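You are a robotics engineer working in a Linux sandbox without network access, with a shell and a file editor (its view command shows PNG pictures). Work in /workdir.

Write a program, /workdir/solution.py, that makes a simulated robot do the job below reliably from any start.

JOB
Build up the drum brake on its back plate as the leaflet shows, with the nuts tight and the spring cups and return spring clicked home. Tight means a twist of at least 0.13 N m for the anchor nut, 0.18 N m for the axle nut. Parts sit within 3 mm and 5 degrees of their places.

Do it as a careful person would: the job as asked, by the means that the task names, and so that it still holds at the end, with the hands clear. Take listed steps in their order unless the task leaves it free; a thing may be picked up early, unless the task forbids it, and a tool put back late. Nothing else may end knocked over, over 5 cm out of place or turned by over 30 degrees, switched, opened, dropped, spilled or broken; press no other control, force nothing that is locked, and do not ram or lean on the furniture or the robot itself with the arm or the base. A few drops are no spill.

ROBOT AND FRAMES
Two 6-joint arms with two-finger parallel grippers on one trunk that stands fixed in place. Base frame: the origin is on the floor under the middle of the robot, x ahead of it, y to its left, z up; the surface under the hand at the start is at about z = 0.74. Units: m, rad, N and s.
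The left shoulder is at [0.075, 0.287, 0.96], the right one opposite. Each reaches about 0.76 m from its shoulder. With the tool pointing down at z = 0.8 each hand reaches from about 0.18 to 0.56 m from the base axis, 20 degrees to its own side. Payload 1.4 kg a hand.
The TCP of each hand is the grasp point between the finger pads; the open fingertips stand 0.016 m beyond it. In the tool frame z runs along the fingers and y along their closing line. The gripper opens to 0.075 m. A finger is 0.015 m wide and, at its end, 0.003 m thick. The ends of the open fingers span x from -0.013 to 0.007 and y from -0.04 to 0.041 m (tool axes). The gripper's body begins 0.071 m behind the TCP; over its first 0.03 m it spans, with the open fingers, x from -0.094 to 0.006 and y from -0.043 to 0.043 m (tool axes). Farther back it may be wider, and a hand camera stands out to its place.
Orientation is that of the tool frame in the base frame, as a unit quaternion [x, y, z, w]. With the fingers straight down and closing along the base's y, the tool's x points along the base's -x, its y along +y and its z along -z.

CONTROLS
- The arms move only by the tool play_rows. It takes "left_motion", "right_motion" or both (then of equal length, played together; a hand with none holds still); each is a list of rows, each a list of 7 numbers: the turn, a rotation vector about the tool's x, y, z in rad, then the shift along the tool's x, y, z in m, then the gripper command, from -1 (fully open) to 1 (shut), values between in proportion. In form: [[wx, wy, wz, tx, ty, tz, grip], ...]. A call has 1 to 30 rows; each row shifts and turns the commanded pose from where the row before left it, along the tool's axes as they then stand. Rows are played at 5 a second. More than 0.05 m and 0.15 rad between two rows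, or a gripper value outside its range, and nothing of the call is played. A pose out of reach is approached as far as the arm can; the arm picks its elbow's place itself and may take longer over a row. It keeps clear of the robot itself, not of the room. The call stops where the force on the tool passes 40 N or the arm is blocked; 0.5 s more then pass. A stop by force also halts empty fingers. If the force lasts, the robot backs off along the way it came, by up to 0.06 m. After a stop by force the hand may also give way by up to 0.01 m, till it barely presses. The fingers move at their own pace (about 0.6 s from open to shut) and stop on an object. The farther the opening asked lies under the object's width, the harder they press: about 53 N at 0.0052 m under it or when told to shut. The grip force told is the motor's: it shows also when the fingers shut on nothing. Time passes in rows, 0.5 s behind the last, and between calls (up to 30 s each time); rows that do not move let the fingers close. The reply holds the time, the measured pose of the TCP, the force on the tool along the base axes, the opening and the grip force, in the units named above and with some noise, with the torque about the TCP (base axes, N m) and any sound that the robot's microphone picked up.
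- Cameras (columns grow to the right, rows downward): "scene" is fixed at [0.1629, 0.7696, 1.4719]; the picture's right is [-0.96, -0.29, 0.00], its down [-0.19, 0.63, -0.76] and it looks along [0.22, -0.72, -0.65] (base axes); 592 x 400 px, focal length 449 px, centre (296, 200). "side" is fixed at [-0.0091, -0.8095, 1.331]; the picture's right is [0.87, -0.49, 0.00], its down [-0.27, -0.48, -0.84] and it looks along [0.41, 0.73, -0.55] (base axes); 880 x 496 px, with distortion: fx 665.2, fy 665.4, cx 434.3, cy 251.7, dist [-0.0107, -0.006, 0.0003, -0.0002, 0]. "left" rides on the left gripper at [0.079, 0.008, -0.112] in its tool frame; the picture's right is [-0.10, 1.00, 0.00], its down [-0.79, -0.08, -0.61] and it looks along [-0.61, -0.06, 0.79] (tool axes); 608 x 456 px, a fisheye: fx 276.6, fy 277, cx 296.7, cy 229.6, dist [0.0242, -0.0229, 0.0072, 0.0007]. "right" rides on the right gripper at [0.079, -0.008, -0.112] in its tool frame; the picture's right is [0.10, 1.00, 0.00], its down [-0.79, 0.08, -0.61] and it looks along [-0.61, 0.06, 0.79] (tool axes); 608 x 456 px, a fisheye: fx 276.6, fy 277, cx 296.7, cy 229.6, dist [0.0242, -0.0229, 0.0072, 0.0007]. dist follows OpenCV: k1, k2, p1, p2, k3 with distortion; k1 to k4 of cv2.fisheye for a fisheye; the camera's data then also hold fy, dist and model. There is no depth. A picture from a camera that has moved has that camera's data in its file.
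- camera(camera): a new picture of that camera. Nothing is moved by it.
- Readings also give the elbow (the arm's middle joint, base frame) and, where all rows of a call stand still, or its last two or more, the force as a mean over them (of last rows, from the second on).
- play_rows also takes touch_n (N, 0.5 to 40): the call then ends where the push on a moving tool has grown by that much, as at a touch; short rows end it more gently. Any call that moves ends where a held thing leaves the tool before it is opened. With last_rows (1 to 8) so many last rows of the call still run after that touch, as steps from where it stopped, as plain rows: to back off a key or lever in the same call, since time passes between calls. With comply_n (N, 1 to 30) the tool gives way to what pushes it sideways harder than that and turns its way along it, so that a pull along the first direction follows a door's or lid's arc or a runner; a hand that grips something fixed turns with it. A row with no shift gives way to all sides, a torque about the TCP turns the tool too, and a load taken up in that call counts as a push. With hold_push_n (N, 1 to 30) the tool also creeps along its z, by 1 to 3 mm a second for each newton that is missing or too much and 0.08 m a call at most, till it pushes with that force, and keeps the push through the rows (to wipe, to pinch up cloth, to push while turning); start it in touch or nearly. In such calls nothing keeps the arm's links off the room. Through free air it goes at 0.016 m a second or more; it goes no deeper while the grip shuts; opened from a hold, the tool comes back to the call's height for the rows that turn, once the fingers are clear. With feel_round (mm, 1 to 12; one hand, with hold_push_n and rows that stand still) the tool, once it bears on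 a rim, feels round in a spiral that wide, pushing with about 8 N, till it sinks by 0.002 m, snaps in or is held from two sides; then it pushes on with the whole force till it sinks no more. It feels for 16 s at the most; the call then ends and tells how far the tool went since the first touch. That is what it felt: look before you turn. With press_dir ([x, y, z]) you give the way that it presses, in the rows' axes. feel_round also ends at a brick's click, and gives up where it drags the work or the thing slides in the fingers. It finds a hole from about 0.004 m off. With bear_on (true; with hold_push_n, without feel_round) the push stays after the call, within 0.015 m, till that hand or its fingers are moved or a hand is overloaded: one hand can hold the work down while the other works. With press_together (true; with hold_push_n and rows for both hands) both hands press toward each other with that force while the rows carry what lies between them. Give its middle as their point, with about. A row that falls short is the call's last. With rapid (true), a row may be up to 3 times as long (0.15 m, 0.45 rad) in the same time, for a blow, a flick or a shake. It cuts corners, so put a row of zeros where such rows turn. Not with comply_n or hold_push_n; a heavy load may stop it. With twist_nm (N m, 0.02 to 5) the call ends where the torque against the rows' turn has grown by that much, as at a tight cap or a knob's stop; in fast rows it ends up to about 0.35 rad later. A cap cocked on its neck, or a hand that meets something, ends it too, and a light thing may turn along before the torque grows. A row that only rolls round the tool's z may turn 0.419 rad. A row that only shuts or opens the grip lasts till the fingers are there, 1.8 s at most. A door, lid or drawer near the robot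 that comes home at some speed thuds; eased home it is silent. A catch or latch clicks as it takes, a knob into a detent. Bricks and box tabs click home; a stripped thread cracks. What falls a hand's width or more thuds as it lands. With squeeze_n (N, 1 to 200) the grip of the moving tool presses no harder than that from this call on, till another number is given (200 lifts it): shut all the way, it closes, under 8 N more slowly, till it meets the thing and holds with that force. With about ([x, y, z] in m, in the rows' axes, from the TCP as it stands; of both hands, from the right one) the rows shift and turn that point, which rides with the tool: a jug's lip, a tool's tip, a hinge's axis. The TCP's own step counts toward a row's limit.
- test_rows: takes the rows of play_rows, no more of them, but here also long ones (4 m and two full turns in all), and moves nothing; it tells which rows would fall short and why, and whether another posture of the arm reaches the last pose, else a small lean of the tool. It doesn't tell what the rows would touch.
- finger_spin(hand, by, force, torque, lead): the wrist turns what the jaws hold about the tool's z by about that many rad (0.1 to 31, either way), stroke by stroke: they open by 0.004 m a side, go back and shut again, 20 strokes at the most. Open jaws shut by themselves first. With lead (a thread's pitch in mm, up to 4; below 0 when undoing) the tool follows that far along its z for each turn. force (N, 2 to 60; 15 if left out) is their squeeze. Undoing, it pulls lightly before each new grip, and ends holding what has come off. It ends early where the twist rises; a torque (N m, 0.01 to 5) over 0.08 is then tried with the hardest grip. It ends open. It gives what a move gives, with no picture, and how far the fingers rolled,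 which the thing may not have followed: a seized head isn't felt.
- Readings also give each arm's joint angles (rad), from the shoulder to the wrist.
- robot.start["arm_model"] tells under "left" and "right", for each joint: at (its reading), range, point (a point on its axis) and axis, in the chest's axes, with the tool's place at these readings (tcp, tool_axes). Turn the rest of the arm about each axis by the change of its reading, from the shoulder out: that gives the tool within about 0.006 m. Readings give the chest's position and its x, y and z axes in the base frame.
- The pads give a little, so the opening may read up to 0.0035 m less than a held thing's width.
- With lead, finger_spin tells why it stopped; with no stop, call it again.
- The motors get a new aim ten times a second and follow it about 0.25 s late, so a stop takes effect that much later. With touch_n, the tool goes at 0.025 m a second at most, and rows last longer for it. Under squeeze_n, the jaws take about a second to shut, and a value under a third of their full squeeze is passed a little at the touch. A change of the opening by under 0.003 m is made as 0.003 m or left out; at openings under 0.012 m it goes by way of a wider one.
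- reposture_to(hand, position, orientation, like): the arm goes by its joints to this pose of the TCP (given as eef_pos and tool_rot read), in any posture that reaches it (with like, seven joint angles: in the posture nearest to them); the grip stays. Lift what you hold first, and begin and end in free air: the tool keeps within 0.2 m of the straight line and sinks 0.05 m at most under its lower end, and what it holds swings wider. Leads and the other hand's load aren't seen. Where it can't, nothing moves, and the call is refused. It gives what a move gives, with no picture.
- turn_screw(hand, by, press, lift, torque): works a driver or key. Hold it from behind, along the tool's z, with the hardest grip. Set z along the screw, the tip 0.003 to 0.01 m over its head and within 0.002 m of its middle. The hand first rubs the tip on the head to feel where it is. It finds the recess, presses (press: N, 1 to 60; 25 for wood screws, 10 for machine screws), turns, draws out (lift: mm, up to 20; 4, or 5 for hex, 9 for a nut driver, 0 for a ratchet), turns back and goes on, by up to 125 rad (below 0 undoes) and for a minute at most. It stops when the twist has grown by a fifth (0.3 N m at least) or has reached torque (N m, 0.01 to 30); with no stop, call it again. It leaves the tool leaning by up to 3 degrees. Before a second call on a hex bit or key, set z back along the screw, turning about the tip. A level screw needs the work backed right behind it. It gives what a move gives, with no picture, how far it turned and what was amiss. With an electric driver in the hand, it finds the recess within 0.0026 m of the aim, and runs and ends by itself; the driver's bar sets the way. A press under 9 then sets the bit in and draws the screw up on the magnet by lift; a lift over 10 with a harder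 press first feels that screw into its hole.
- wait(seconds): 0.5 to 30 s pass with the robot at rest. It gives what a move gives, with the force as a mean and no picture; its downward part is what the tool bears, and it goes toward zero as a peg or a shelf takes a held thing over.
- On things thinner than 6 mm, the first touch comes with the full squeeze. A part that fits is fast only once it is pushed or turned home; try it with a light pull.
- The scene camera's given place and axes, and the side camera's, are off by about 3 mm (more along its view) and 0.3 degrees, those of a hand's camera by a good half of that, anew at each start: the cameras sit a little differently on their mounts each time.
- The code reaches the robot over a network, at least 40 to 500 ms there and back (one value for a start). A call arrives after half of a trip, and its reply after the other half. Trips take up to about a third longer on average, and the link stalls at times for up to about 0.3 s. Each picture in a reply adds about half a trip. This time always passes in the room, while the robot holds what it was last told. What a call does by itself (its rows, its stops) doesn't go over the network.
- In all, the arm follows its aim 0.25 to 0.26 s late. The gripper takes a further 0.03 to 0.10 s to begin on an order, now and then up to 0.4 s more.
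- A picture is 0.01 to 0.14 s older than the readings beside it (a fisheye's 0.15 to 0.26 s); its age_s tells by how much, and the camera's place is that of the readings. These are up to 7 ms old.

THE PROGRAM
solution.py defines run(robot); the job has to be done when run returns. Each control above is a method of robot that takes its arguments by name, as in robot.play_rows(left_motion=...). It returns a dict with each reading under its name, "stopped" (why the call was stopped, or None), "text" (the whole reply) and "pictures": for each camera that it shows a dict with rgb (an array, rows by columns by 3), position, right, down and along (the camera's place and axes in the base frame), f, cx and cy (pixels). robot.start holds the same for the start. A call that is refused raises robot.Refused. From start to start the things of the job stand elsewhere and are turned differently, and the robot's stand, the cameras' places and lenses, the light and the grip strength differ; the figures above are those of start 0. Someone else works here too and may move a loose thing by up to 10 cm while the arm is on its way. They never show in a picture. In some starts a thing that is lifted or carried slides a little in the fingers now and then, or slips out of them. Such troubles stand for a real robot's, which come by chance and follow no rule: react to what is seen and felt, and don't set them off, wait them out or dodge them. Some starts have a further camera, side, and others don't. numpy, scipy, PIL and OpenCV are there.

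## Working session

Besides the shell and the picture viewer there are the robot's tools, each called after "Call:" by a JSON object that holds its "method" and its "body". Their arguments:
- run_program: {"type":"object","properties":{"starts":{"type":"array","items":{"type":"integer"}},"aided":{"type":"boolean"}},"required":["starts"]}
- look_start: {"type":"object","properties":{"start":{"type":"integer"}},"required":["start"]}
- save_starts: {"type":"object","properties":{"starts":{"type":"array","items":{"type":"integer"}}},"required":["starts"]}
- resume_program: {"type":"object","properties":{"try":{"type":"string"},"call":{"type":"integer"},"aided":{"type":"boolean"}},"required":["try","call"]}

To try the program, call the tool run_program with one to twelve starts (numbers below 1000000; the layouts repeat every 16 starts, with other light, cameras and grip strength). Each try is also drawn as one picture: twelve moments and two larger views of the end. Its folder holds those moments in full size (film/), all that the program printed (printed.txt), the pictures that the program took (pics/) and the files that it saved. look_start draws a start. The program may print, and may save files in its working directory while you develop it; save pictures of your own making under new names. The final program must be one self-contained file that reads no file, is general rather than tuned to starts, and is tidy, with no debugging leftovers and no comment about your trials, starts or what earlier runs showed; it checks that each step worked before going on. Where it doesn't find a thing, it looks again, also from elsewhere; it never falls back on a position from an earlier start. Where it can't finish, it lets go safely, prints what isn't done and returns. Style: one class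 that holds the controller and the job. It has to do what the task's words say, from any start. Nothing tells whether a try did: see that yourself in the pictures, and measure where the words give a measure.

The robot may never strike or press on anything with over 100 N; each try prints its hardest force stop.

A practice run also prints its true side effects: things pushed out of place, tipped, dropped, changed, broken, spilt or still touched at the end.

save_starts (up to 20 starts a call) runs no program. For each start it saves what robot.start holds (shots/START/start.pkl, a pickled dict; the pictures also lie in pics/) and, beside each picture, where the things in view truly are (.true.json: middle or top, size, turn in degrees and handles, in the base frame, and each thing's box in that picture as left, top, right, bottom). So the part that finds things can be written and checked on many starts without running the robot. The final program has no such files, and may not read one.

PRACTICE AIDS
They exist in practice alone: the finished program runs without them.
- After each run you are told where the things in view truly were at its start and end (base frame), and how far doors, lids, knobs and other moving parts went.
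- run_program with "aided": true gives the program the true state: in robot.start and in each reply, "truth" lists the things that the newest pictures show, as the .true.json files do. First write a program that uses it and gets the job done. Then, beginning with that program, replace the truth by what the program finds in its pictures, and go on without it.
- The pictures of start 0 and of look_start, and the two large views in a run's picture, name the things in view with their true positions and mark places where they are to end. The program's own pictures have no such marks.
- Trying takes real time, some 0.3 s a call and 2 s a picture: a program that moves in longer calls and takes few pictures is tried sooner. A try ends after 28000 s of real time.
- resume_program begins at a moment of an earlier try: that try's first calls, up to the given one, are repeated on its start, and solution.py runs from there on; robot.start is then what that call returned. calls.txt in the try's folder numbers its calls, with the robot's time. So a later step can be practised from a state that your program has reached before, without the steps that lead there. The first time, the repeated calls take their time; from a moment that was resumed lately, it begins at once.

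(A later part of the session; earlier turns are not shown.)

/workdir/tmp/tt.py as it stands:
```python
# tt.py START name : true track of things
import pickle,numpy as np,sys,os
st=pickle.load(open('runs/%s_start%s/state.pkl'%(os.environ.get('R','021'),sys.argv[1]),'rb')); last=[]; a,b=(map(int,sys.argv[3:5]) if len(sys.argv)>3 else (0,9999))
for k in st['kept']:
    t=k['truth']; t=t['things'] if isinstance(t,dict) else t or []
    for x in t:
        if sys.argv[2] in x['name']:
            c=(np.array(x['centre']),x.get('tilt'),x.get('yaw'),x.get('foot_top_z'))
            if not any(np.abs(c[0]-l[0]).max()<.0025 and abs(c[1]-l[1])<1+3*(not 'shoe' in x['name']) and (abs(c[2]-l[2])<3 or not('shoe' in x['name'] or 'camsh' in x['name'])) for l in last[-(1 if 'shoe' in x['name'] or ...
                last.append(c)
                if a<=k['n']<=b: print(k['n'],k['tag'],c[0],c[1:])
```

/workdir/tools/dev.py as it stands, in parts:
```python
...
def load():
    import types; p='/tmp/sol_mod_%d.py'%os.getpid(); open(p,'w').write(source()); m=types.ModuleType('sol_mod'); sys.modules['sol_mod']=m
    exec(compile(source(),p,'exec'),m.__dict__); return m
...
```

```bash
cd /workdir; python tmp/tt.py 90 "camshaft" | head -8; sed -n '1,/===== 0 /p' runs/021_start90/log.txt | grep -v -E " (settle|route|sight) " | cut -d' ' -f1,4- | cut -c1-200 | head -70; cat src/60_find*
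```

```text
4 survey [0.674 0.116 0.777] (0, -167.0, [0.752, 0.802])
2 plate 72.2 [0.5575 -0.0762 0.7897]
29 mount left [-1.89 -0.51 2.78] 0.574
29 mount right [-0.36 0.24 1.13] 0.543
29 calibrated 1 0.00442 [0.5546 -0.075 0.7908 -0.0187] [0.00 0.00 0.00 0.00 0.00 0.00] [-0.03 0.09 0.07 1.45 -1.18 -0.38]
29 calibrated 2 0.00724 [0.5542 -0.0742 0.7914 -0.0157] [0.07 0.16 -0.01 -0.77 0.01 0.00] [0.08 0.09 0.06 1.43 -1.18 -0.44]
29 calibrated 3 1.47 [0.5562 -0.0743 0.7912 0.0012] [0.19 0.21 -0.07 -0.72 0.62 0.90] [-0.41 0.47 0.01 0.73 -1.68 -1.96]
29 calibrated 4 0.799 [0.556 -0.0741 0.7912 0.0001] [0.17 0.20 -0.07 -0.70 0.57 0.83] [-0.45 0.79 -0.02 0.54 -1.72 -1.86]
29 calibrated 5 1.85 [0.5558 -0.0746 0.7911 0.0016] [0.26 0.25 -0.09 -0.74 0.67 0.97] [-0.51 0.65 -0.14 0.83 -1.84 -2.01]
29 calibrated 6 1.41 [0.5555 -0.0745 0.791 0.004] [0.47 0.21 -0.04 -0.62 0.84 1.32] [-0.39 0.63 -0.14 0.85 -1.85 -2.03]
29 calibrated 7 1.62 [0.5556 -0.0753 0.791 0.0036] [0.48 0.52 -0.07 -1.08 0.95 1.27] [-0.43 0.60 -0.13 0.89 -1.86 -2.04]
29 calibrated 8 1.39 [0.5557 -0.0755 0.7909 0.0024] [0.36 0.72 -0.20 -1.18 0.83 1.13] [-0.49 0.60 -0.14 0.89 -1.86 -2.04]
29 calibrated 9 1.45 [0.5555 -0.0756 0.7908 0.0019] [0.39 0.73 -0.20 -1.19 0.82 1.13] [-0.50 0.46 -0.24 1.09 -1.93 -1.97]
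29 calibrated 10 1.39 [0.5555 -0.0755 0.7908 0.0013] [0.41 0.71 -0.19 -1.18 0.82 1.12] [-0.36 0.53 0.07 0.99 -1.90 -1.73]
29 calibrated 11 2.36 [0.5557 -0.0756 0.7909 -0.0001] [0.36 0.71 0.10 -1.46 0.86 0.93] [-0.43 0.54 0.07 0.99 -1.89 -1.73]
29 calibrated 12 1.97 [0.5557 -0.0757 0.7909 -0.0002] [0.36 0.72 0.10 -1.46 0.87 0.93] [-0.43 0.40 0.02 1.14 -1.87 -1.73]
29 calibrated 13 2 [0.5556 -0.0756 0.7909 0.0001] [0.32 0.65 -0.06 -1.30 0.88 0.90] [-0.41 0.40 0.01 1.14 -1.87 -1.73]
29 calibrated 13 2 [0.5556 -0.0756 0.7909 0.0001] [0.32 0.65 -0.06 -1.30 0.88 0.90] [-0.41 0.40 0.01 1.14 -1.87 -1.73]
29 calibrated 13 1.79 [0.5556 -0.0756 0.7909 0] [0.32 0.63 -0.05 -1.29 0.88 0.90] [-0.41 0.38 0.02 1.15 -1.87 -1.73]
56 calibrated 21 1.91 [0.5559 -0.0756 0.791 -0.0009] [0.29 0.50 0.63 -1.86 0.80 0.85] [-0.50 0.37 0.02 1.19 -1.92 -1.74]
56 board 0.334 [-14.16 278.03 -38.00 -0.00 0.00 -10.17]
56 board 0.287 [-3.19 -274.86 -38.00 -0.00 0.00 8.90]
56 calibrated 26 4.1 [0.5559 -0.0756 0.791 -0.0009] [0.19 0.49 0.37 -1.70 0.80 0.73] [-0.57 0.56 0.16 0.81 -1.89 -1.78]
56 board 0.307 [-14.34 277.99 -38.00 -0.00 0.00 -10.28]
56 board 0.275 [-3.46 -275.34 -38.00 -0.00 0.00 7.77]
56 calibrated 26 3.63 [0.5559 -0.0756 0.791 -0.0009] [0.18 0.44 0.39 -1.70 0.80 0.73] [-0.60 0.67 0.17 0.75 -1.89 -1.80]
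56 board 0.305 [-14.52 277.97 -38.00 -0.00 -0.00 -10.16]
56 board 0.276 [-3.64 -275.55 -38.01 -0.00 -0.00 7.86]
56 large left shoe [0.6004 0.2601 0.7701] 0.442
56 large left shoe [0.6155 -0.409 0.7692] 0.335
56 large left shoe [0.6031 -0.408 0.7696] 0.268
56 large left shoe [0.5977 -0.4068 0.7699] 0.244
56 large left shoe [0.432 -0.3966 0.7659] 0.0684
56 large right shoe [0.6054 0.2606 0.7664] 0.261
56 large right shoe [0.6119 -0.4089 0.7694] 0.438
56 large right shoe [0.5922 -0.4053 0.7694] 0.24
56 large right shoe [0.4193 -0.3763 0.7639] 0.0871
56 large right shoe [0.4302 -0.3981 0.7639] 0.0745
56 large hub [0.4423 -0.4119 0.7796] 0.821
56 large hub [0.1732 0.3114 0.7775] 0.0439
56 large hub [0.4314 -0.286 0.7749] -0.18
56 large hub [0.5515 -0.4217 0.7673] -0.0569
56 large hub [0.3945 0.1326 0.7733] -0.203
56 spring [-2.04 -1.10 -3.03 -7.42 -12.11 -9.70 -6.96 -4.72 -2.05 -2.81 -7.45 -9.18 -16.34 -13.69 -9.37]
56 large link [0.4579 0.1414 0.7634] 0.778
56 large link [0.3634 -0.3495 0.7373] -0.0045
56 large link [0.3634 -0.2973 0.7371] -0.0159
56 large link [0.375 -0.3332 0.7545] -0.131
56 large link [0.3744 -0.2702 0.7549] -0.126
56 large camshaft [0.3432 -0.3033 0.7639] -0.101
56 large camshaft [0.3594 -0.2821 0.759] -0.17
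56 large camshaft [0.3585 -0.3231 0.7631] -0.176
56 large camshaft [0.3585 -0.3366 0.763] -0.178
56 large camshaft [0.3845 -0.4629 0.7434] -0.146
56 large camshaft [0.3497 -0.3017 0.7637] -0.104
56 large camshaft [0.3782 -0.4616 0.7586] -0.106
56 large camshaft [0.3724 -0.4092 0.782] -0.192
56 large camshaft [0.3493 -0.2879 0.7643] -0.0788
56 large camshaft [0.3585 -0.3316 0.7627] -0.183
56 stock hub [0.4423 -0.4119 0.7796] 0.165 {'hub': 0.82}
56 stock link [0.4579 0.1414 0.7634] 1.27 {'link': 0.78}
56 stock return spring [0.3645 0.1022 0.7474] 23.6 {'return spring': 0.49}
56 stock left shoe [0.6004 0.2601 0.7701] 1.15 {'left shoe': 0.44}
56 stock right shoe [0.6119 -0.4089 0.7694] 0.903 {'right shoe': 0.44}
56 stock cup [0.3816 -0.0937 0.7457] 0 {'cup': 0.64, 'roller': 0.39, 'anchor nut': 0.36}
56 stock steady spring [0.5768 -0.27 0.7598] 0 {'steady spring': 0.58}
56 stock steady spring [0.5666 0.1226 0.7597] 0 {'steady spring': 0.53}
56 stock cup [0.4441 0.3813 0.7458] 2.09e-06 {'cup': 0.56, 'roller': 0.4, 'anchor nut': 0.39}
56 stock anchor bush [0.4065 -0.0302 0.7495] 0 {'cam bush': 0.05, 'axle nut': 0.25, 'anchor bush': 0.66}
56 stock roller [0.5175 -0.2691 0.7592] 0 {'cup': 0.34, 'roller': 0.75, 'anchor nut': 0.29}
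56 stock roller [0.6272 0.3442 0.7476] 1.71e-06 {'roller': 0.66, 'cup': 0.29, 'anchor nut': 0.26}
    # ------------------------------------------------------------------ finding the parts

    def body(self, kind, pose):
        return Record(kind=kind, shape=self.shapes[kind], pose=pose, score=0.0, seen=False, odds={})

    def middle(self, body):
        return self.carry(body.pose, body.shape.centre)

    def lowest(self, body):
        return (self.carry(body.pose, body.shape.balls[:, :3])[:, 2] - body.shape.balls[:, 3]).min()

    def laid(self, kind, turn, spot, floor):
        """A part with that turn and its middle over a spot, standing on a level floor."""
        body = self.body(kind, self.frame(turn=turn))
        body.pose[:3, 3] = np.r_[spot[:2] - self.middle(body)[:2], floor - self.lowest(body)]
        return body

    def rest_turns(self, kind, step, tilts=None):
        """The turns in which a part may lie, a step of yaw (degrees) apart."""
        traits, turns = KINDS[kind], []
        for tilt in [tilt for tilt in tilts or traits.rests if tilt <= 90 or not traits.reversible]:
            span = (180 if traits.reversible and tilt == 90 else 360) if tilt % 180 else 360 / (traits.order or 360)
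            turns += [self.spin(2, yaw * DEG) @ self.spin(1, tilt * DEG) for yaw in np.arange(0, span - 0.1, step)]
        return turns

    def clearest(self, views, body, count):
        """The views that show most of a body, and largest."""
        points, others = self.carry(body.pose, body.shape.balls[::len(body.shape.balls) // 16, :3]), self.obstacles(body)
        ranked = []
        for view in views:
            sight = view.pose[:3, 3] - self.middle(body)
            if np.linalg.norm(sight) < 0.55:
                seen = self.sample(view.free, self.project(view, points), cv2.INTER_NEAREST) > 0
                seen[seen] = ~self.hidden(others, points[seen] + UP * 2 * MM, view.pose[:3, 3]) if seen.any() else []
                if seen.mean() > 0.4:
                    ranked.append((seen.mean() ** 2 * sight[2] / np.linalg.norm(sight) ** 3, view))
        return [view for _, view in sorted(ranked, key=lambda entry: -entry[0])[:count]]

    def refine(self, body, views, shift, rise, tilt, yaw, reaches, others=()):
        """Fits a body's pose to views, within the given spreads."""
        found = self.fit([body], views, self.frame(self.middle(body)), np.array([shift, shift, rise, tilt, tilt, yaw]), reaches, others)
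        body.pose, body.score, body.amount = found.move @ body.pose, found.score, found.amount
        return body

    def edge_maps(self, views):
        """The edges of the views laid on level planes, 10 mm apart, as maps of edge direction."""
        x0, x1, y0, y1 = WORK_AREA
        size = round((x1 - x0) / MAP_CELL), round((y1 - y0) / MAP_CELL)
        maps, cover = np.zeros((7, *size, 2), np.float32), np.full(size, 0.2, np.float32)
        coarse = np.stack(np.meshgrid(np.linspace(x0, x1, 70), np.linspace(y0, y1, 130), [self.table_height()], indexing="ij"), -1)[:, :, 0]
        for view in views:
            eye, field = view.pose[:3, 3], self.edge_fields(view).direction
            view.fields = None
            rows, columns = np.nonzero(np.hypot(field[..., 0], field[..., 1]) > 0.3)
            strength = field[rows, columns, 0] + 1j * field[rows, columns, 1]
            pixels, normal = np.c_[columns, rows].astype(float), np.angle(strength) / 2
            rays, next_rays = (self.sight_lines(view, at) for at in (pixels, pixels + np.c_[np.sin(normal), -np.cos(normal)]))
            steep = rays[:, 2] < -0.5
            slopes, next_slopes = (ray[steep, :2] / -ray[steep, 2:] for ray in (rays, next_rays))
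            step = (next_slopes - slopes) @ [1, 1j]
            votes = np.abs(strength[steep]) * step ** 2 / np.abs(step) * rays[steep, 2] ** 4
            for level, layer in enumerate(maps):
                drop = eye[2] - self.table_height() - level * 10 * MM
                cells = np.round((eye[:2] + slopes * drop - [x0, y0]) / MAP_CELL).astype(int)
                inside = np.all((cells >= 0) & (cells < size), axis=1)
                np.add.at(layer, tuple(cells[inside].T), np.c_[votes.real, votes.imag][inside] * drop / MAP_CELL)
            cosine = (eye - coarse)[..., 2] / np.linalg.norm(eye - coarse, axis=-1)
            seen = self.sample(view.free, self.project(view, coarse), cv2.INTER_NEAREST) * (cosine > 0.5) * cosine ** 4
            cover += cv2.resize(seen, size[::-1])
        return [np.clip(cv2.GaussianBlur(layer, (0, 0), 1.3) / cover[..., None], -0.5, 0.5) for layer in maps]

    def sweep(self, maps, bodies, count, allowed=None):
        """Slides each of the bodies over the edge maps; gives those that match best, moved to their places."""
        x0, _, y0, _ = WORK_AREA
        best, which = np.full(maps[0].shape[:2], -1.0, np.float32), np.zeros(maps[0].shape[:2], int)
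        for number, body in enumerate(bodies):
            middle = self.middle(body)
            points, directions, _ = self.contour(body, middle + UP * 50)
            shown = ~self.hidden([body], points, middle + UP * 50) & (np.abs(directions[:, 2]) < 0.5)
            votes = (directions[:, :2] @ [1, 1j]) ** 2 / shown.sum()
            cells = np.round((points - middle)[:, :2] / MAP_CELL).astype(int)
            levels = np.clip(np.round((points[:, 2] - self.table_height()) / (10 * MM)), 0, 6).astype(int)
            half, total = np.abs(cells).max(0), 0
            for level in np.flatnonzero(np.bincount(levels[shown]) > 0.15 * shown.sum()):
                kernel, chosen = np.zeros((*(2 * half + 1), 2), np.float32), shown & (levels == level)
                np.add.at(kernel, tuple((cells[chosen] + half).T), np.c_[votes.real, votes.imag][chosen])
                total = total + cv2.matchTemplate(np.pad(maps[level], [half[[0, 0]], half[[1, 1]], (0, 0)]), kernel, cv2.TM_CCORR)
            which[total > best] = number
            best = np.maximum(best, total)
        peaks = np.argwhere(best >= cv2.dilate(best, np.ones((9, 9))))
        peaks = [peak for peak in peaks[np.argsort(-best[tuple(peaks.T)])] if allowed is None or allowed(peak * MAP_CELL + [x0, y0])]
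        found = []
        for peak in peaks[:count]:
            body = bodies[which[tuple(peak)]]
            found.append(self.body(body.kind, self.frame((*(peak * MAP_CELL + [x0, y0] - self.middle(body)[:2]), 0)) @ body.pose))
        return found

    def find_boards(self, views, maps):
        """Places the two boards, and has the arms' models agree with them."""
        self.boards = []
        for side, kind in zip(SIDES, ("left board", "right board")):
            trials = [self.laid(kind, (0, 0, yaw * DEG), np.zeros(2), self.table_height()) for yaw in np.arange(-12, 12.1, 1.5)]
            trials = self.sweep(maps, trials, 3, lambda spot: 0.2 < side * (spot[1] - self.plate.pose[1, 3]) < 0.4)
            for trial in trials:
                self.refine(trial, self.clearest(views, trial, 5), 5 * MM, 0.01 * MM, 0, 0.02, (4, 3, 2, 1.2))
            self.boards.append(max(trials, key=lambda trial: trial.score - 3 * abs((trial.pose - self.plate.pose)[0, 3])))
            self.note("board", self.boards[-1].score, self.twist(self.inverse(self.plate.pose) @ self.boards[-1].pose) * 1000)  #dev
            self.forget_fields(views)
        for _ in range(2):
            sightings = [self.sight_plate(view, 4, boards=self.boards) for view in views]
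            self.sightings = [sighting for sighting in sightings if sighting]
            self.forget_fields(views)
            self.calibrate_arms(self.sightings, False)
            for view in views:
                self.repose(view)
            for board in self.boards:
                self.refine(board, self.clearest(views, board, 7), 5 * MM, 0.01 * MM, 0, 0.02, (2, 1.2))
                self.forget_fields(views)
                self.note("board", board.score, self.twist(self.inverse(self.plate.pose) @ board.pose) * 1000)  #dev
        self.anchor(views)

    def anchor(self, views):
        """Corrects the views' poses by the plate and the boards in them."""
        for view in views:
            sighting = self.sight_plate(view, boards=self.boards)
            view.pose, view.fields = self.plate.pose @ sighting.camera if sighting else view.pose, None

    @staticmethod
    def forget_fields(views):
        for view in views:
            view.fields = None

    def find_large(self, kind, views, maps):
        """Fits of a large part at the likeliest places for it, best first."""
        fits = []
        for floor in {"link": (1.2,), "camshaft": (0, 1)}.get(kind, (0.7,)):
            trials = [self.laid(kind, turn, np.zeros(2), self.table_height() + floor * BOARD_HEIGHT) for turn in self.rest_turns(kind, 5)]
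            for body in self.sweep(maps, trials, 5, self.open_ground):
                chosen = self.clearest(views, body, 4)
                if chosen:
                    for reaches in ((7, 5, 3), (3, 2, 1.2, 0.8)):
                        self.refine(body, chosen, 8 * MM, 10 * MM, 0.08, 0.08, reaches, self.obstacles())
                    body.score += np.mean([self.stain_score(self.close_up_of(view, body, 0, self.obstacles()), body) for view in chosen[:2]])
                    fits.append(body)
                    self.note("large", kind, self.middle(body), body.score)  #dev
                self.forget_fields(views)
        return sorted(fits, key=lambda body: -body.score)

    def open_ground(self, spot):
        """Whether a spot lies clear of the plate's stand and the leaflet."""
        point = np.r_[spot[:2], self.table_height() + 0.01]
        return np.linalg.norm(point - self.plate.pose[:3, 3]) > 0.11 and self.distance([self.surroundings], point[None])[0] > 5 * MM

    def red_streaks(self, views):
        """The long red streaks in the views, the clearest first: view, place and bearing."""
        streaks = []
        for view in views:
            red, green, blue = np.moveaxis(cv2.GaussianBlur(view.rgb, (0, 0), 0.8) + 4.0, -1, 0)
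            mask = ((red > 1.7 * np.maximum(green, blue)) & (red > 40) & (view.free > 0)).astype(np.uint8)
            mask = cv2.morphologyEx(cv2.morphologyEx(mask, cv2.MORPH_CLOSE, np.ones((3, 3))), cv2.MORPH_OPEN, np.ones((6, 6)))
            _, labels, stats, _ = cv2.connectedComponentsWithStats(mask)
            for label in 1 + np.flatnonzero(stats[1:, cv2.CC_STAT_AREA] > 150):
                rays, eye = self.sight_lines(view, np.argwhere(labels == label)[:, ::-1]), view.pose[:3, 3]
                height = self.table_height() + 0.015
                for _ in range(2):
                    points = eye + rays * (height - eye[2]) / np.minimum(rays[:, 2:], -0.1)
                    height = self.floor_under(points.mean(0)[None], [self.plate, *self.boards, *self.mounted])[0] + 8 * MM
                axes = np.linalg.eigh(np.cov(points[:, :2].T))[1].T[::-1]
                low, high = np.percentile(points[:, :2] @ axes.T, (1, 99), axis=0)
                if 0.04 < (high - low)[0] < 0.17 and (high - low)[1] < 0.035 and rays[:, 2].mean() < -0.5:
                    spot = np.r_[(low + high) / 2 @ axes, points[0, 2]]
                    whole = np.exp(-((high - low)[0] / 0.015 - 5.5) ** 2) + 0.3
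                    streaks.append((-rays[:, 2].mean() * whole / np.linalg.norm(spot - eye), view, spot, np.arctan2(*axes[0, ::-1])))
        return [streak[1:] for streak in sorted(streaks, key=lambda streak: -streak[0])]

    def find_return_spring(self, views):
        """The return spring fitted to the clearest red streak, in the roll that two views bear out best; as a list."""
        for view, spot, bearing in self.red_streaks(views)[:2]:
            body = self.body("return spring", self.frame(spot, self.spin(2, bearing + np.pi / 2)))
            close_up = self.close_up_of(view, body, 0.02, self.obstacles())
            self.slide(close_up, body, 0.03)
            if self.align(close_up, body, (0.01, 0.01, 0.02, 0.05, 0.05, 0.1), blurs=(6, 4, 3, 2)) > 0.7:
                chosen = [view] + self.clearest([other for other in views if other is not view], body, 1)
                fits = [self.fit_apart(self.body(body.kind, body.pose @ self.frame(turn=Y * roll)), chosen, 0, 0.01, 0.012)
                        for roll in np.arange(0, 360, 24) * DEG]
                self.note("spring", np.array([fit.score for fit in fits]) * 100 - 50)  #dev
                return [self.rested(self.fit_apart(max(fits, key=lambda fit: fit.score), chosen, 0.1, 0.01, 0.012))]
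        return []

    def rested(self, body):
        """Pitches and lowers the return spring a little, so that it lies on the table, a board or the blocks on it."""
        points, middle, options = self.carry(body.pose, body.shape.balls[:, :3]), self.middle(body), []
        along = body.pose[:3, 1] * [1, 1, 0] / np.linalg.norm(body.pose[:2, 1])
        pitches = np.arange(-12, 12.1, 0.5) * DEG
        for stands in (0, 0.02):
            gaps = points[:, 2] - body.shape.balls[:, 3] - self.floor_under(points, self.boards, stands)
            drops = (gaps + np.outer(pitches, (points - middle) @ along)).min(1)
            options.append((abs(drops.max()) + 0.03 * abs(pitches[drops.argmax()]), drops.max(), pitches[drops.argmax()]))
        change, drop, pitch = min(options)
        if change < 0.01:
            body.pose = self.frame(middle - UP * drop, np.cross(along, UP) * pitch) @ self.frame(-middle) @ body.pose
        return body

    def snap(self, body, view, span, ways=(X, Y, 0.4 * Z)):
        """Shifts a body within a span, along the ways by their length, to where it matches a view best; gives how well."""
        edges, middle = self.visible_edges(view, [body]), self.middle(body)
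        if edges.weights.sum() < 8:
            return 0.0
        match, shift = self.best_shifts(view, edges, span * view.lens.fx / np.linalg.norm(middle - view.pose[:3, 3]))[0]
        slopes = (self.project(view, middle + np.multiply(ways, MM)) - self.project(view, middle)).T / MM
        body.pose[:3, 3] += np.linalg.pinv(slopes, 0.2) @ shift @ np.array(ways)
        return match / (edges.weights.sum() + 10)

    def colour_near(self, view, spot):
        rings = np.vstack([self.arc(radius) for radius in (2.5, 5, 7.5)]) * MM
        red, green, blue = self.sample(view.rgb, self.project(view, spot + np.c_[rings, np.zeros(len(rings))])).T + 4.0
        shares = {"red": np.mean(red > 1.65 * np.maximum(green, blue)), "blue": np.mean(blue > 1.45 * red),
                  "brass": np.mean((blue < 0.42 * red) & (green > 0.6 * red)), "grey": 0.2}
        return max(shares, key=shares.get)

    def blobs(self, views, near=np.zeros(3), radius=1.2):
        """Places near a point where something small, and not yet known, stands out from its ground; the plainest first."""
        x0, x1, y0, y1 = np.clip(WORK_AREA, *[np.repeat(near[:2], 2) + side * (radius + 0.03) for side in (-1, 1)])
        known = self.obstacles()
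        grid = np.stack(np.meshgrid(np.arange(x0, x1, MAP_CELL), np.arange(y0, y1, MAP_CELL), [0.0], indexing="ij"), -1)[:, :, 0]
        grid[..., 2] = self.floor_under(grid, [self.plate, *self.boards, *self.mounted]) + 7 * MM
        total, cover = np.zeros(grid.shape[:2]), np.zeros(grid.shape[:2])
        for view in views:
            eye = view.pose[:3, 3]
            cosine = (eye - grid)[..., 2] / np.linalg.norm(eye - grid, axis=-1)
            seen = cosine > 0.62
            pixels = self.project(view, grid[seen])
            size = int(0.024 * view.lens.fx / (eye[2] - self.table_height())) * 2 + 1
            red, green, blue = np.moveaxis(np.log(cv2.GaussianBlur(view.rgb, (0, 0), 0.8) + 10.0), -1, 0)
            tint, light = (np.clip(image, 0, 255).astype(np.uint8) for image in ((blue - red) * 80 + 160, green * 70 - 150))
            odd = np.maximum(np.abs(tint - cv2.medianBlur(tint, size).astype(np.float32)) - 5,
                             0.6 * (light - cv2.medianBlur(light, size).astype(np.float32)) - 10)
            weight = np.zeros(seen.shape)
            weight[seen] = self.sample(view.free & (1 - self.silhouettes(view, known)), pixels, cv2.INTER_NEAREST)
            weight *= cosine ** 5 / (eye[2] - self.table_height()) ** 2
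            total[seen] += weight[seen] * self.sample(np.clip(odd / 20, 0, 1), pixels)
            cover += weight
        odd = cv2.GaussianBlur(total / (cover + 0.5), (0, 0), 2.2)
        odd -= cv2.GaussianBlur(odd, (0, 0), 5) * 0.7
        self.odd = odd  #dev
        peaks = (odd >= cv2.dilate(odd, np.ones((7, 7)))) & (odd > BLOB_FLOOR) & (np.linalg.norm((grid - near)[..., :2], axis=-1) < radius)
        peaks[peaks] = self.distance([self.surroundings], grid[peaks]) > 5 * MM
        order = np.argsort(-odd[peaks])
        return list(zip(odd[peaks][order], grid[peaks][order]))

    def floor_under(self, points, bodies, stands=0.0):
        """The height of the table, or of the bodies' broad level faces and their stands up to a height, under each point."""
        floor = np.full(points.shape[:-1], self.table_height())
        for body in bodies:
            for prism in body.shape.prisms:
                if prism.radius > 0.06 and prism.high - prism.low < 0.013 or prism.high < stands:
                    over = self.outline_distance(prism, self.carry(self.inverse(body.pose), points * [1, 1, 0] + UP * body.pose[2, 3])) < 0
                    floor[over] = np.maximum(floor[over], body.pose[2, 3] + prism.high)
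        return floor

    def silhouettes(self, view, bodies):
        """A mask of the bodies in a view, with a thin margin, but without the broad faces that things may lie on."""
        mask = np.zeros_like(view.free)
        for body in bodies:
            loose = any(body is other for other in self.loose)
            patches = [] if body.shape.prisms else [ball[:3] + ball[3] * np.vstack([np.eye(3), -np.eye(3)]) for ball in body.shape.balls]
            for prism in body.shape.prisms:
                if loose or prism.radius < 0.06:
                    low, high = (np.c_[prism.loops[0], np.full(len(prism.loops[0]), level)] for level in (prism.low, prism.high))
                    patches += [high, *np.stack([low, high, np.roll(high, 1, 0), np.roll(low, 1, 0)], 1)]
            if patches:
                pixels = self.project(view, self.carry(body.pose, np.vstack(patches))).round().astype(np.int32)
                for patch in np.split(pixels, np.cumsum([len(patch) for patch in patches])[:-1]):
                    cv2.fillPoly(mask, [patch if body.shape.prisms else cv2.convexHull(patch)], 1)
        return cv2.dilate(mask, np.ones((5, 5)))

    def guesses(self, view, spot, kinds, by_stain, tilts=None):
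        """For the likeliest kinds and ways of lying, the best match near a spot in one view, by stain or by edges."""
        close_ups = {colour: self.close_up(view, spot, colour, 0.05, self.obstacles()) for colour in {KINDS[kind].colour for kind in kinds}}
        trials, best = [], {}
        for kind in kinds:
            span = max(0.01, 0.4 * (self.shapes[kind].high - self.shapes[kind].low).max())
            for turn in self.rest_turns(kind, 30 if tilts else 20, tilts):
                body = self.grounded(self.laid(kind, turn, spot, 0))
                body.pose[:3, 3] += self.along_sight(view, spot, self.middle(body)[2]) - self.middle(body)
                match = self.slide(close_ups[KINDS[kind].colour], body, span) - 0.55 if by_stain else self.snap(body, view, span)
                trials.append((match, (kind, round(turn[2, 2], 1)), body))
        for match, manner, body in sorted(trials, key=lambda trial: -trial[0]):
            if match > 0:
                best.setdefault(manner, body)
        for body in best.values():
            body.pose[:3, 3] += self.along_sight(view, self.middle(body), self.middle(self.grounded(body))[2]) - self.middle(body)
        return list(best.values())[:6]

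    @staticmethod
    def along_sight(view, point, height):
        sight = point - view.pose[:3, 3]
        return point + sight * (height - point[2]) / sight[2]

    def find_small(self, views, spot, kinds):
        """Rival fits of small parts near a spot, best first."""
        chosen = self.clearest(views, self.laid("cup", np.eye(3), spot, spot[2] - 7 * MM), 2)
        if not chosen:
            return []
        colour = self.colour_near(chosen[0], spot)
        on_wood = spot[2] < self.plate.pose[2, 3]
        rivals = self.guesses(chosen[0], spot, [kind for kind in kinds if KINDS[kind].colour == colour], on_wood or colour != "grey")
        return sorted((self.fit_apart(body, chosen, 0, 2 * MM, 8 * MM) for body in rivals), key=lambda body: -body.score)
```

```bash
cd /workdir; cat tools/show.py tmp/z.py tools/stock.py; grep -n "stock" runs/021_start90/log.txt | sed -n 1,40p | cut -d' ' -f1,4- | cut -c1-170; ls runs/021_start90 | head -30
```

```text
# usage: show.py run n1 n2 ... [crop x0,y0,x1,y1 via CROP] ; shows the hand pictures taken at those call numbers
import sys,glob,os,cv2,numpy as np,pickle
run='/workdir/runs/'+sys.argv[1]; st=pickle.load(open(run+'/state.pkl','rb'))
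F=sorted([f for f in glob.glob(run+'/pics/*.png') if f.endswith(('left.png','right.png')) and not os.path.basename(f).startswith('000')],key=lambda f:int(os.path.basename(f).split('_')[0]))
K=st['kept']; F=F[len(F)-len(K):]; x0,y0,x1,y1=map(int,os.environ.get('CROP','200,150,400,330').split(',')); sc=float(os.environ.get('S',2)); ims=[]
for n in map(int,sys.argv[2:]):
    i=int(np.argmin([abs(k['n']-n) for k in K])); im=cv2.imread(F[i])[y0:y1,x0:x1]; im=(255*(im/255.)**.75).astype(np.uint8)
    im=cv2.resize(im,None,fx=sc,fy=sc,interpolation=cv2.INTER_CUBIC); cv2.putText(im,'%d %s'%(K[i]['n'],K[i]['tag']),(3,14),0,.5,(0,0,255),1); ims.append(im)
c=int(os.environ.get('C',3)); ims+=[ims[0]*0]*(-len(ims)%c if len(ims)>c else 0); cv2.imwrite('/workdir/tmp/m.png',np.vstack([np.hstack(ims[i:i+c]) for i in range(0,len(ims),c)]))
# z.py RUN half x y z(plate frame mm) n...
import sys; sys.path.insert(0,'/workdir/tools')
from runs import *
run='runs/'+sys.argv[1]; half=float(sys.argv[2]); p=np.array(list(map(float,sys.argv[3:6])))*MM; ns=list(map(int,sys.argv[6:]))
K=[k['n'] for k in pickle.load(open(run+'/state.pkl','rb'))['kept']]; ns=[min(K,key=lambda k:abs(k-n)) for n in ns]
J,V,T=loadrun(run,repose=False,only=lambda k:k['n'] in ns); ims=[]
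for v in V:
    im=zoom(J,v,J.carry(J.plate.pose,p) if not os.environ.get('ABS') else p,half/1000,int(os.environ.get('PX',300))).copy(); cv2.putText(im,'%d %s'%(v.n,v.tag),(3,14),0,.5,(0,0,255),1); ims.append(im)
c=int(os.environ.get('C',4)); ims+=[ims[0]*0]*(-len(ims)%c if len(ims)>c else 0); cv2.imwrite('tmp/m.png',np.vstack([np.hstack(ims[i:i+c]) for i in range(0,len(ims),c)]))
# offline stock on cached pipe; caches loose list in tmp/pipe/RUN.loose
import sys; sys.path.insert(0,'/workdir/tools')
from pipe import *
def tilt(p): return np.arccos(np.clip(p.pose[2,2],-1,1))/DEG
def report(J,T,run):
    out=[]; used=set()
    for t in T:
        k=NAME[t['name']]; d=lambda p:np.linalg.norm((J.middle(p)-t['centre'])[:2]); p=min(J.loose,key=d)
        if d(p)>(.03 if 'shoe' in k else .014): out.append('MISS %s t%s %s'%(k,t.get('tilt'),np.round(t['centre'],3))); continue
        used.add(id(p))
        if p.kind!=k: out.append('%s t%s as %s %.2f/%.2f'%(k,t.get('tilt'),p.kind,p.odds.get(k,0),p.odds[p.kind]))
    rest=['%s %.2f (%.2f %.2f)'%(p.kind,p.odds[p.kind],*(J.middle(p)-J.plate.pose[:3,3])[:2]) for p in J.loose if id(p) not in used]
    print(run[4:],'L%d'%(int(run.split('start')[1])%16),'; '.join(out),'|| extra:','; '.join(rest),flush=True)
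def withstock(run,**k):
    J,V,T=get(run,**k); J.loose=[]
    for kind,pose,odds in pickle.load(open('tmp/pipe/%s.loose'%run,'rb')): b=J.body(kind,pose); b.odds=odds; J.loose.append(b)
    return J,V,T
if __name__=='__main__':
    for run in sys.argv[1:]:
        run=[r for r in RUNS if r.endswith('start'+run)][0]; J,V,T=get(run); J.take_stock(V,M.LARGE); report(J,T,run)
        pickle.dump([(b.kind,b.pose,b.odds) for b in J.loose],open('tmp/pipe/%s.loose'%run,'wb'))
196:56 stock hub [0.4423 -0.4119 0.7796] 0.165 {'hub': 0.82}
197:56 stock link [0.4579 0.1414 0.7634] 1.27 {'link': 0.78}
198:56 stock return spring [0.3645 0.1022 0.7474] 23.6 {'return spring': 0.49}
199:56 stock left shoe [0.6004 0.2601 0.7701] 1.15 {'left shoe': 0.44}
200:56 stock right shoe [0.6119 -0.4089 0.7694] 0.903 {'right shoe': 0.44}
201:56 stock cup [0.3816 -0.0937 0.7457] 0 {'cup': 0.64, 'roller': 0.39, 'anchor nut': 0.36}
202:56 stock steady spring [0.5768 -0.27 0.7598] 0 {'steady spring': 0.58}
203:56 stock steady spring [0.5666 0.1226 0.7597] 0 {'steady spring': 0.53}
204:56 stock cup [0.4441 0.3813 0.7458] 2.09e-06 {'cup': 0.56, 'roller': 0.4, 'anchor nut': 0.39}
205:56 stock anchor bush [0.4065 -0.0302 0.7495] 0 {'cam bush': 0.05, 'axle nut': 0.25, 'anchor bush': 0.66}
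206:56 stock roller [0.5175 -0.2691 0.7592] 0 {'cup': 0.34, 'roller': 0.75, 'anchor nut': 0.29}
207:56 stock roller [0.6272 0.3442 0.7476] 1.71e-06 {'roller': 0.66, 'cup': 0.29, 'anchor nut': 0.26}
208:56 stock anchor bush [0.6045 -0.3281 0.7621] 0 {'cam bush': 0.01, 'axle nut': 0.21, 'anchor bush': 0.62}
209:56 stock anchor nut [0.5827 -0.3655 0.7574] 0 {'cup': 0.58, 'roller': 0.35, 'anchor nut': 0.76}
210:56 stock cam bush [0.4356 0.2729 0.7642] 1.71e-06 {'cam bush': 0.63, 'axle nut': 0.45}
211:56 stock axle nut [0.6454 -0.3188 0.7592] 2.56e-06 {'cam bush': 0.11, 'axle nut': 0.67, 'anchor bush': 0.41}
212:56 stock anchor nut [0.3721 -0.0192 0.7457] 0 {'cup': 0.61, 'roller': 0.36, 'anchor nut': 0.71}
213:56 stock washer [0.4413 -0.2866 0.7635] 1.71e-06 {'anchor nut': -0.05, 'cup': -0.04, 'roller': 0.02, 'camshaft': 0.04, 'washer': 0.67}
298:130 stock cup [0.4441 0.3813 0.7458] 2.09e-06 {'cup': 0.56, 'roller': 0.4, 'anchor nut': 0.39}
299:130 stock cam bush [0.4277 0.194 0.7612] 0 {'cam bush': 0.61, 'axle nut': 0.42}
540:349 stock link [0.458 0.1413 0.7637] 0.962 {'link': 0.76}
541:349 stock hub [0.4426 -0.4118 0.7801] 0.423 {'hub': 0.68}
542:349 stock return spring [0.3653 0.0977 0.7474] 25.7 {'return spring': 0.48}
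543:349 stock steady spring [0.5662 0.1226 0.7595] 1.21e-06 {'steady spring': 0.6}
544:349 stock steady spring [0.5757 -0.2706 0.7599] 1.71e-06 {'steady spring': 0.63}
545:349 stock axle nut [0.6461 -0.319 0.758] 0 {'axle nut': 0.79}
546:349 stock washer [0.4413 -0.2863 0.7649] 1.21e-06 {'anchor nut': -0.1, 'cup': -0.13, 'roller': -0.06, 'camshaft': -0.06, 'washer': 0.7}
547:349 stock cup [0.6068 0.0341 0.8015] 90 {'camshaft': -0.19, 'anchor nut': 0.15, 'roller': -0.1, 'cup': 0.18}
548:349 stock anchor nut [0.4701 -0.0132 0.8023] 90 {'camshaft': -0.18, 'roller': -0.08, 'washer': -0.0, 'cup': 0.12, 'anchor nut': 0.12}
620:409 stock link [0.4579 0.1408 0.763] 0.365 {'link': 0.83}
621:409 stock hub [0.4419 -0.4115 0.7805] 0.638 {'hub': 0.68}
622:409 stock return spring [0.3659 0.1058 0.7474] 26.9 {'return spring': 0.51}
623:409 stock steady spring [0.5662 0.1221 0.7595] 1.71e-06 {'steady spring': 0.63}
624:409 stock steady spring [0.5755 -0.2706 0.7595] 1.71e-06 {'steady spring': 0.64}
625:409 stock cup [0.3818 -0.0933 0.7462] 0 {'cup': 0.69, 'roller': 0.35, 'anchor nut': 0.34}
626:409 stock cup [0.4447 0.3816 0.7454] 0 {'roller': 0.35, 'cup': 0.64, 'anchor nut': 0.37}
627:409 stock roller [0.6271 0.3441 0.7476] 1.21e-06 {'anchor nut': 0.17, 'roller': 0.67, 'cup': 0.23}
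628:409 stock axle nut [0.6456 -0.3212 0.7583] 1.21e-06 {'axle nut': 0.76}
629:409 stock roller [0.5176 -0.2689 0.7595] 2.09e-06 {'cup': 0.31, 'roller': 0.8, 'anchor nut': 0.3}
630:409 stock anchor nut [0.5812 -0.3666 0.7575] 0 {'anchor nut': 0.65, 'cup': 0.45, 'roller': 0.23}
calls.txt
ck125.pkl
ck165.pkl
ck235.pkl
ck276.pkl
ck445.pkl
ck56.pkl
ck94.pkl
film
film.png
log.txt
pics
printed.txt
replies.txt
solution.py
state.pkl
```

```bash
cd /workdir; export OMP_NUM_THREADS=1 OPENBLAS_NUM_THREADS=1; cat tools/runs.py tools/pipe.py; python - <<'E'
import pickle
K=pickle.load(open('runs/021_start90/state.pkl','rb'))['kept']
print([(k['n'],k['tag']) for k in K if k['n']<60 or 300<k['n']<410])
E
```

```text
import sys; sys.path.insert(0,'/workdir/tools')
from dev import *
M=load(); R=M.Record; MM=1e-3; DEG=np.pi/180
class Stub:
    def __init__(s): s.start=pickle.load(open('/workdir/shots/0/start.pkl','rb'))
class Job(M.BrakeBuilder):
    def note(s,*a):
        if s.verbose: print(*[np.round(x,3) if isinstance(x,(float,np.ndarray,np.floating)) else x for x in a])
    def keep(s,v): pass
    verbose=False
_sh=None
def loadrun(run,repose=True,only=None,tail=False):
    global _sh
    if _sh is not None: Job.make_shapes=lambda s:_sh
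    J=Job(Stub()); _sh=J.shapes; st=pickle.load(open(run+'/state.pkl','rb')); J.plate.pose=J.surroundings.pose=st['plate']; J.plate_guess=st['plate'][:3,3].copy(); H={h.name:h for h in J.hands}
    for n,h in H.items():
        h.model,h.mount=st['hands'][n]
        if len(h.model)>18: J.set_model(h,np.r_[h.model,np.zeros(23-len(h.model))])
    J.sightings=[R(**{**x,'hand':H[x['hand']]}) for x in st['sightings']]
    V=[]; T={}; J.boards=[J.body(*b) for b in st.get('boards',[])]
    F=sorted([f for f in glob.glob(run+'/pics/*.png') if f.endswith(('left.png','right.png')) and not os.path.basename(f).startswith('000')],key=lambda f:int(os.path.basename(f).split('_')[0]))
    for k,f in zip(st['kept'],F[len(F)-len(st['kept']):] if tail else F):
        assert k['hand'] in f; f=[f]
        if only and not only(k): continue
        v=J.make_view(pic(f[0])); v.__dict__.update(k); v.hand=H[k['hand']]; v.lit=v.free.copy(); J.mask_gripper(v); v.f=f[0]
        if repose: J.repose(v)
        V.append(v); t=k['truth']
        for t in (t['things'] if isinstance(t,dict) else t or []): T[t['name'],tuple(t['centre'])]=t
    return J,V,list(T.values())
def zoom(J,v,c,half,px=300,gamma=0.8):
    # perspective crop looking at point c, up = world z
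    d=c-v.pose[:3,3]; d/=np.linalg.norm(d); r=np.cross(d,[0,0,1]); r/=np.linalg.norm(r); u=np.cross(d,r); a=np.linspace(-half,half,px); A,B=np.meshgrid(a,a)
    im=J.sample(v.rgb,J.project(v,c+A[...,None]*r+B[...,None]*u),cv2.INTER_CUBIC)[:,:,::-1]
    return (255*(im/255.)**gamma).astype(np.uint8)
def ortho(J,v,pose,x0,x1,y0,y1,z=0,ppm=4,grid=10,gamma=0.8):
    # top view in the frame 'pose' (mm); x up, y left
    xs=np.arange(x1,x0,-1/ppm); ys=np.arange(y1,y0,-1/ppm); Y,X=np.meshgrid(ys,xs)
    im=J.sample(v.rgb,J.project(v,J.carry(pose,np.stack([X,Y,0*X+z],-1)*MM)),cv2.INTER_CUBIC)[:,:,::-1]
    im=(255*(im/255.)**gamma).astype(np.uint8).copy()
    if grid:
        for x in range(int(np.ceil(x0/grid))*grid,int(x1)+1,grid):
            for y in range(int(np.ceil(y0/grid))*grid,int(y1)+1,grid):
                cv2.circle(im,(int(round((y1-y)*ppm)),int(round((x1-x)*ppm))),2 if x%50==0 and y%50==0 else 1,(0,255,255),-1)
            if x%(2*grid)==0: cv2.putText(im,str(x),(0,int((x1-x)*ppm)+4),0,.4,(0,0,255),1)
        for y in range(int(np.ceil(y0/grid))*grid,int(y1)+1,grid):
            if y%(2*grid)==0: cv2.putText(im,str(y),(int((y1-y)*ppm)-10,10),0,.4,(0,0,255),1)
    return im
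def withfound(s,only=lambda k:k['tag']=='survey'):
    J,V,T=loadrun('runs/009_start%d'%s,only=only); f=pickle.load(open('tmp/found%d.pkl'%s,'rb'))
    J.boards=[J.body(*b) for b in f['boards']]; J.loose=[J.body(*b[:2]) for b in f['B'][:5]]
    for h,m in zip(J.hands,f['models']): h.model=m
    for v in V: J.repose(v)
    for v,p in zip([v for v in V if v.tag=='survey'],f['poses']): v.pose=p
    return J,V,T
# offline: calibrate + boards from a run's survey pictures; cached in tmp/pipe/RUN.pkl
import sys; sys.path.insert(0,'/workdir/tools')
from runs import *
import re,time
NAME={'anchor bush':'anchor bush','left trailer brakeshoe':'left shoe','right trailer brakeshoe':'right shoe','cam roller':'roller','blue steady spring':'steady spring','flanged cam bush':'cam bush','brake camshaft':'camshaft','anchor link':'link','alloy hub':'hub','black axle washer':'washer','spring cup':'cup','anchor nut':'anchor nut'}
def truths(vs):
    T={}
    for v in vs:
        t=v.truth
        for x in (t['things'] if isinstance(t,dict) else t or []): T[x['name'],tuple(np.round(x['centre'],2))]=x
    return list(T.values())
def make(run):
    J,V,_=loadrun('runs/'+run,repose=False,only=lambda k:k['tag']=='survey')
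    g=re.search(r'plate \S+ \[(.*?)\]',open('runs/%s/log.txt'%run).read()).group(1); J.plate_guess=np.r_[[float(x) for x in g.split()][:2],.79]; J.plate.pose=J.frame(J.plate_guess); J.boards=[]
    for h in J.hands: J.set_model(h,np.zeros(23))
    J.calibrate(V[:18]); c0=J.chi
    for v in V[18:]:
        J.repose(v); s=J.sight_plate(v,10); v.fields=None; J.sightings+=[s] if s else []
    J.calibrate_arms(J.sightings,True); c1=J.chi
    for v in V: J.repose(v)
    J.find_boards(V,J.edge_maps(V)); T=truths(V); l=max([t['centre'] for t in T if t['name']=='blue steady spring'],key=lambda c:c[1])
    print(run,'chi %.1f %.1f %.1f n %d'%(c0,c1,J.chi,len(J.sightings)),'plate err',((J.plate.pose[:3,3]-[l[0]-.025,l[1]-.2,.79])/MM).round(1),'yaw %.2f'%(J.twist(J.plate.pose)[5]/DEG),[round(b.score,2) for b in J.boards],(J.twist(J.inverse(J.plate.pose)@J.boards[0].pose)*1000)[[0,1,5]].round(1),flush=True)
    os.makedirs('tmp/pipe',exist_ok=True)
    pickle.dump(dict(plate=J.plate.pose,models=[h.model for h in J.hands],boards=[(b.kind,b.pose) for b in J.boards],poses={v.n:v.pose for v in V},sightings=[{**vars(x),'hand':x.hand.name} for x in J.sightings]),open('tmp/pipe/%s.pkl'%run,'wb'))
def get(run,only=lambda k:k['tag']=='survey'):
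    J,V,_=loadrun('runs/'+run,repose=False,only=only); c=pickle.load(open('tmp/pipe/%s.pkl'%run,'rb')); J.plate.pose=J.surroundings.pose=c['plate']; J.boards=[J.body(*b) for b in c['boards']]
    for h,m in zip(J.hands,c['models']): J.set_model(h,m)
    H={h.name:h for h in J.hands}; J.sightings=[R(**{**x,'hand':H[x['hand']]}) for x in c['sightings']]
    for v in V:
        J.repose(v); v.pose=c['poses'].get(v.n,v.pose)
    return J,V,truths(V)
RUNS=['017_start%d'%s for s in (32,33,34,35,36,37,39,40,41,44,45,46)]+['016_start%d'%s for s in (22,26,27,31)]
if __name__=='__main__':
    for r in sys.argv[1:]: make(r)
[(4, 'survey'), (5, 'survey'), (7, 'survey'), (8, 'survey'), (10, 'survey'), (11, 'survey'), (13, 'survey'), (14, 'survey'), (16, 'survey'), (17, 'survey'), (19, 'survey'), (20, 'survey'), (22, 'survey'), (23, 'survey'), (25, 'survey'), (26, 'survey'), (28, 'survey'), (29, 'survey'), (34, 'survey'), (36, 'survey'), (38, 'survey'), (43, 'survey'), (49, 'survey'), (51, 'survey'), (53, 'survey'), (55, 'survey'), (58, 'inspect anchor bush'), (302, 'inspect cup'), (304, 'inspect cup'), (306, 'resurvey'), (308, 'resurvey'), (310, 'resurvey'), (312, 'resurvey'), (314, 'resurvey'), (316, 'resurvey'), (318, 'resurvey'), (320, 'resurvey'), (322, 'resurvey'), (324, 'resurvey'), (326, 'resurvey'), (329, 'resurvey'), (331, 'resurvey'), (333, 'resurvey'), (335, 'resurvey'), (337, 'resurvey'), (339, 'resurvey'), (341, 'resurvey'), (343, 'resurvey'), (345, 'resurvey'), (347, 'resurvey'), (349, 'resurvey'), (351, 'inspect washer'), (353, 'inspect washer'), (356, 'inspect cup'), (358, 'inspect cup'), (361, 'inspect anchor nut'), (363, 'inspect anchor nut'), (366, 'resurvey'), (368, 'resurvey'), (370, 'resurvey'), (372, 'resurvey'), (374, 'resurvey'), (376, 'resurvey'), (378, 'resurvey'),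 (380, 'resurvey'), (382, 'resurvey'), (384, 'resurvey'), (386, 'resurvey'), (389, 'resurvey'), (391, 'resurvey'), (393, 'resurvey'), (395, 'resurvey'), (397, 'resurvey'), (399, 'resurvey'), (401, 'resurvey'), (403, 'resurvey'), (405, 'resurvey'), (407, 'resurvey'), (409, 'resurvey')]
```

```bash
cd /workdir; export OMP_NUM_THREADS=1 OPENBLAS_NUM_THREADS=1; ABS=1 PX=220 C=6 python tmp/z.py 021_start90 70 674 116 777 5 7 10 13 16 19 22 25 28 310 312 314 320 322 324 372 374 382
```

```text
(no output)
```

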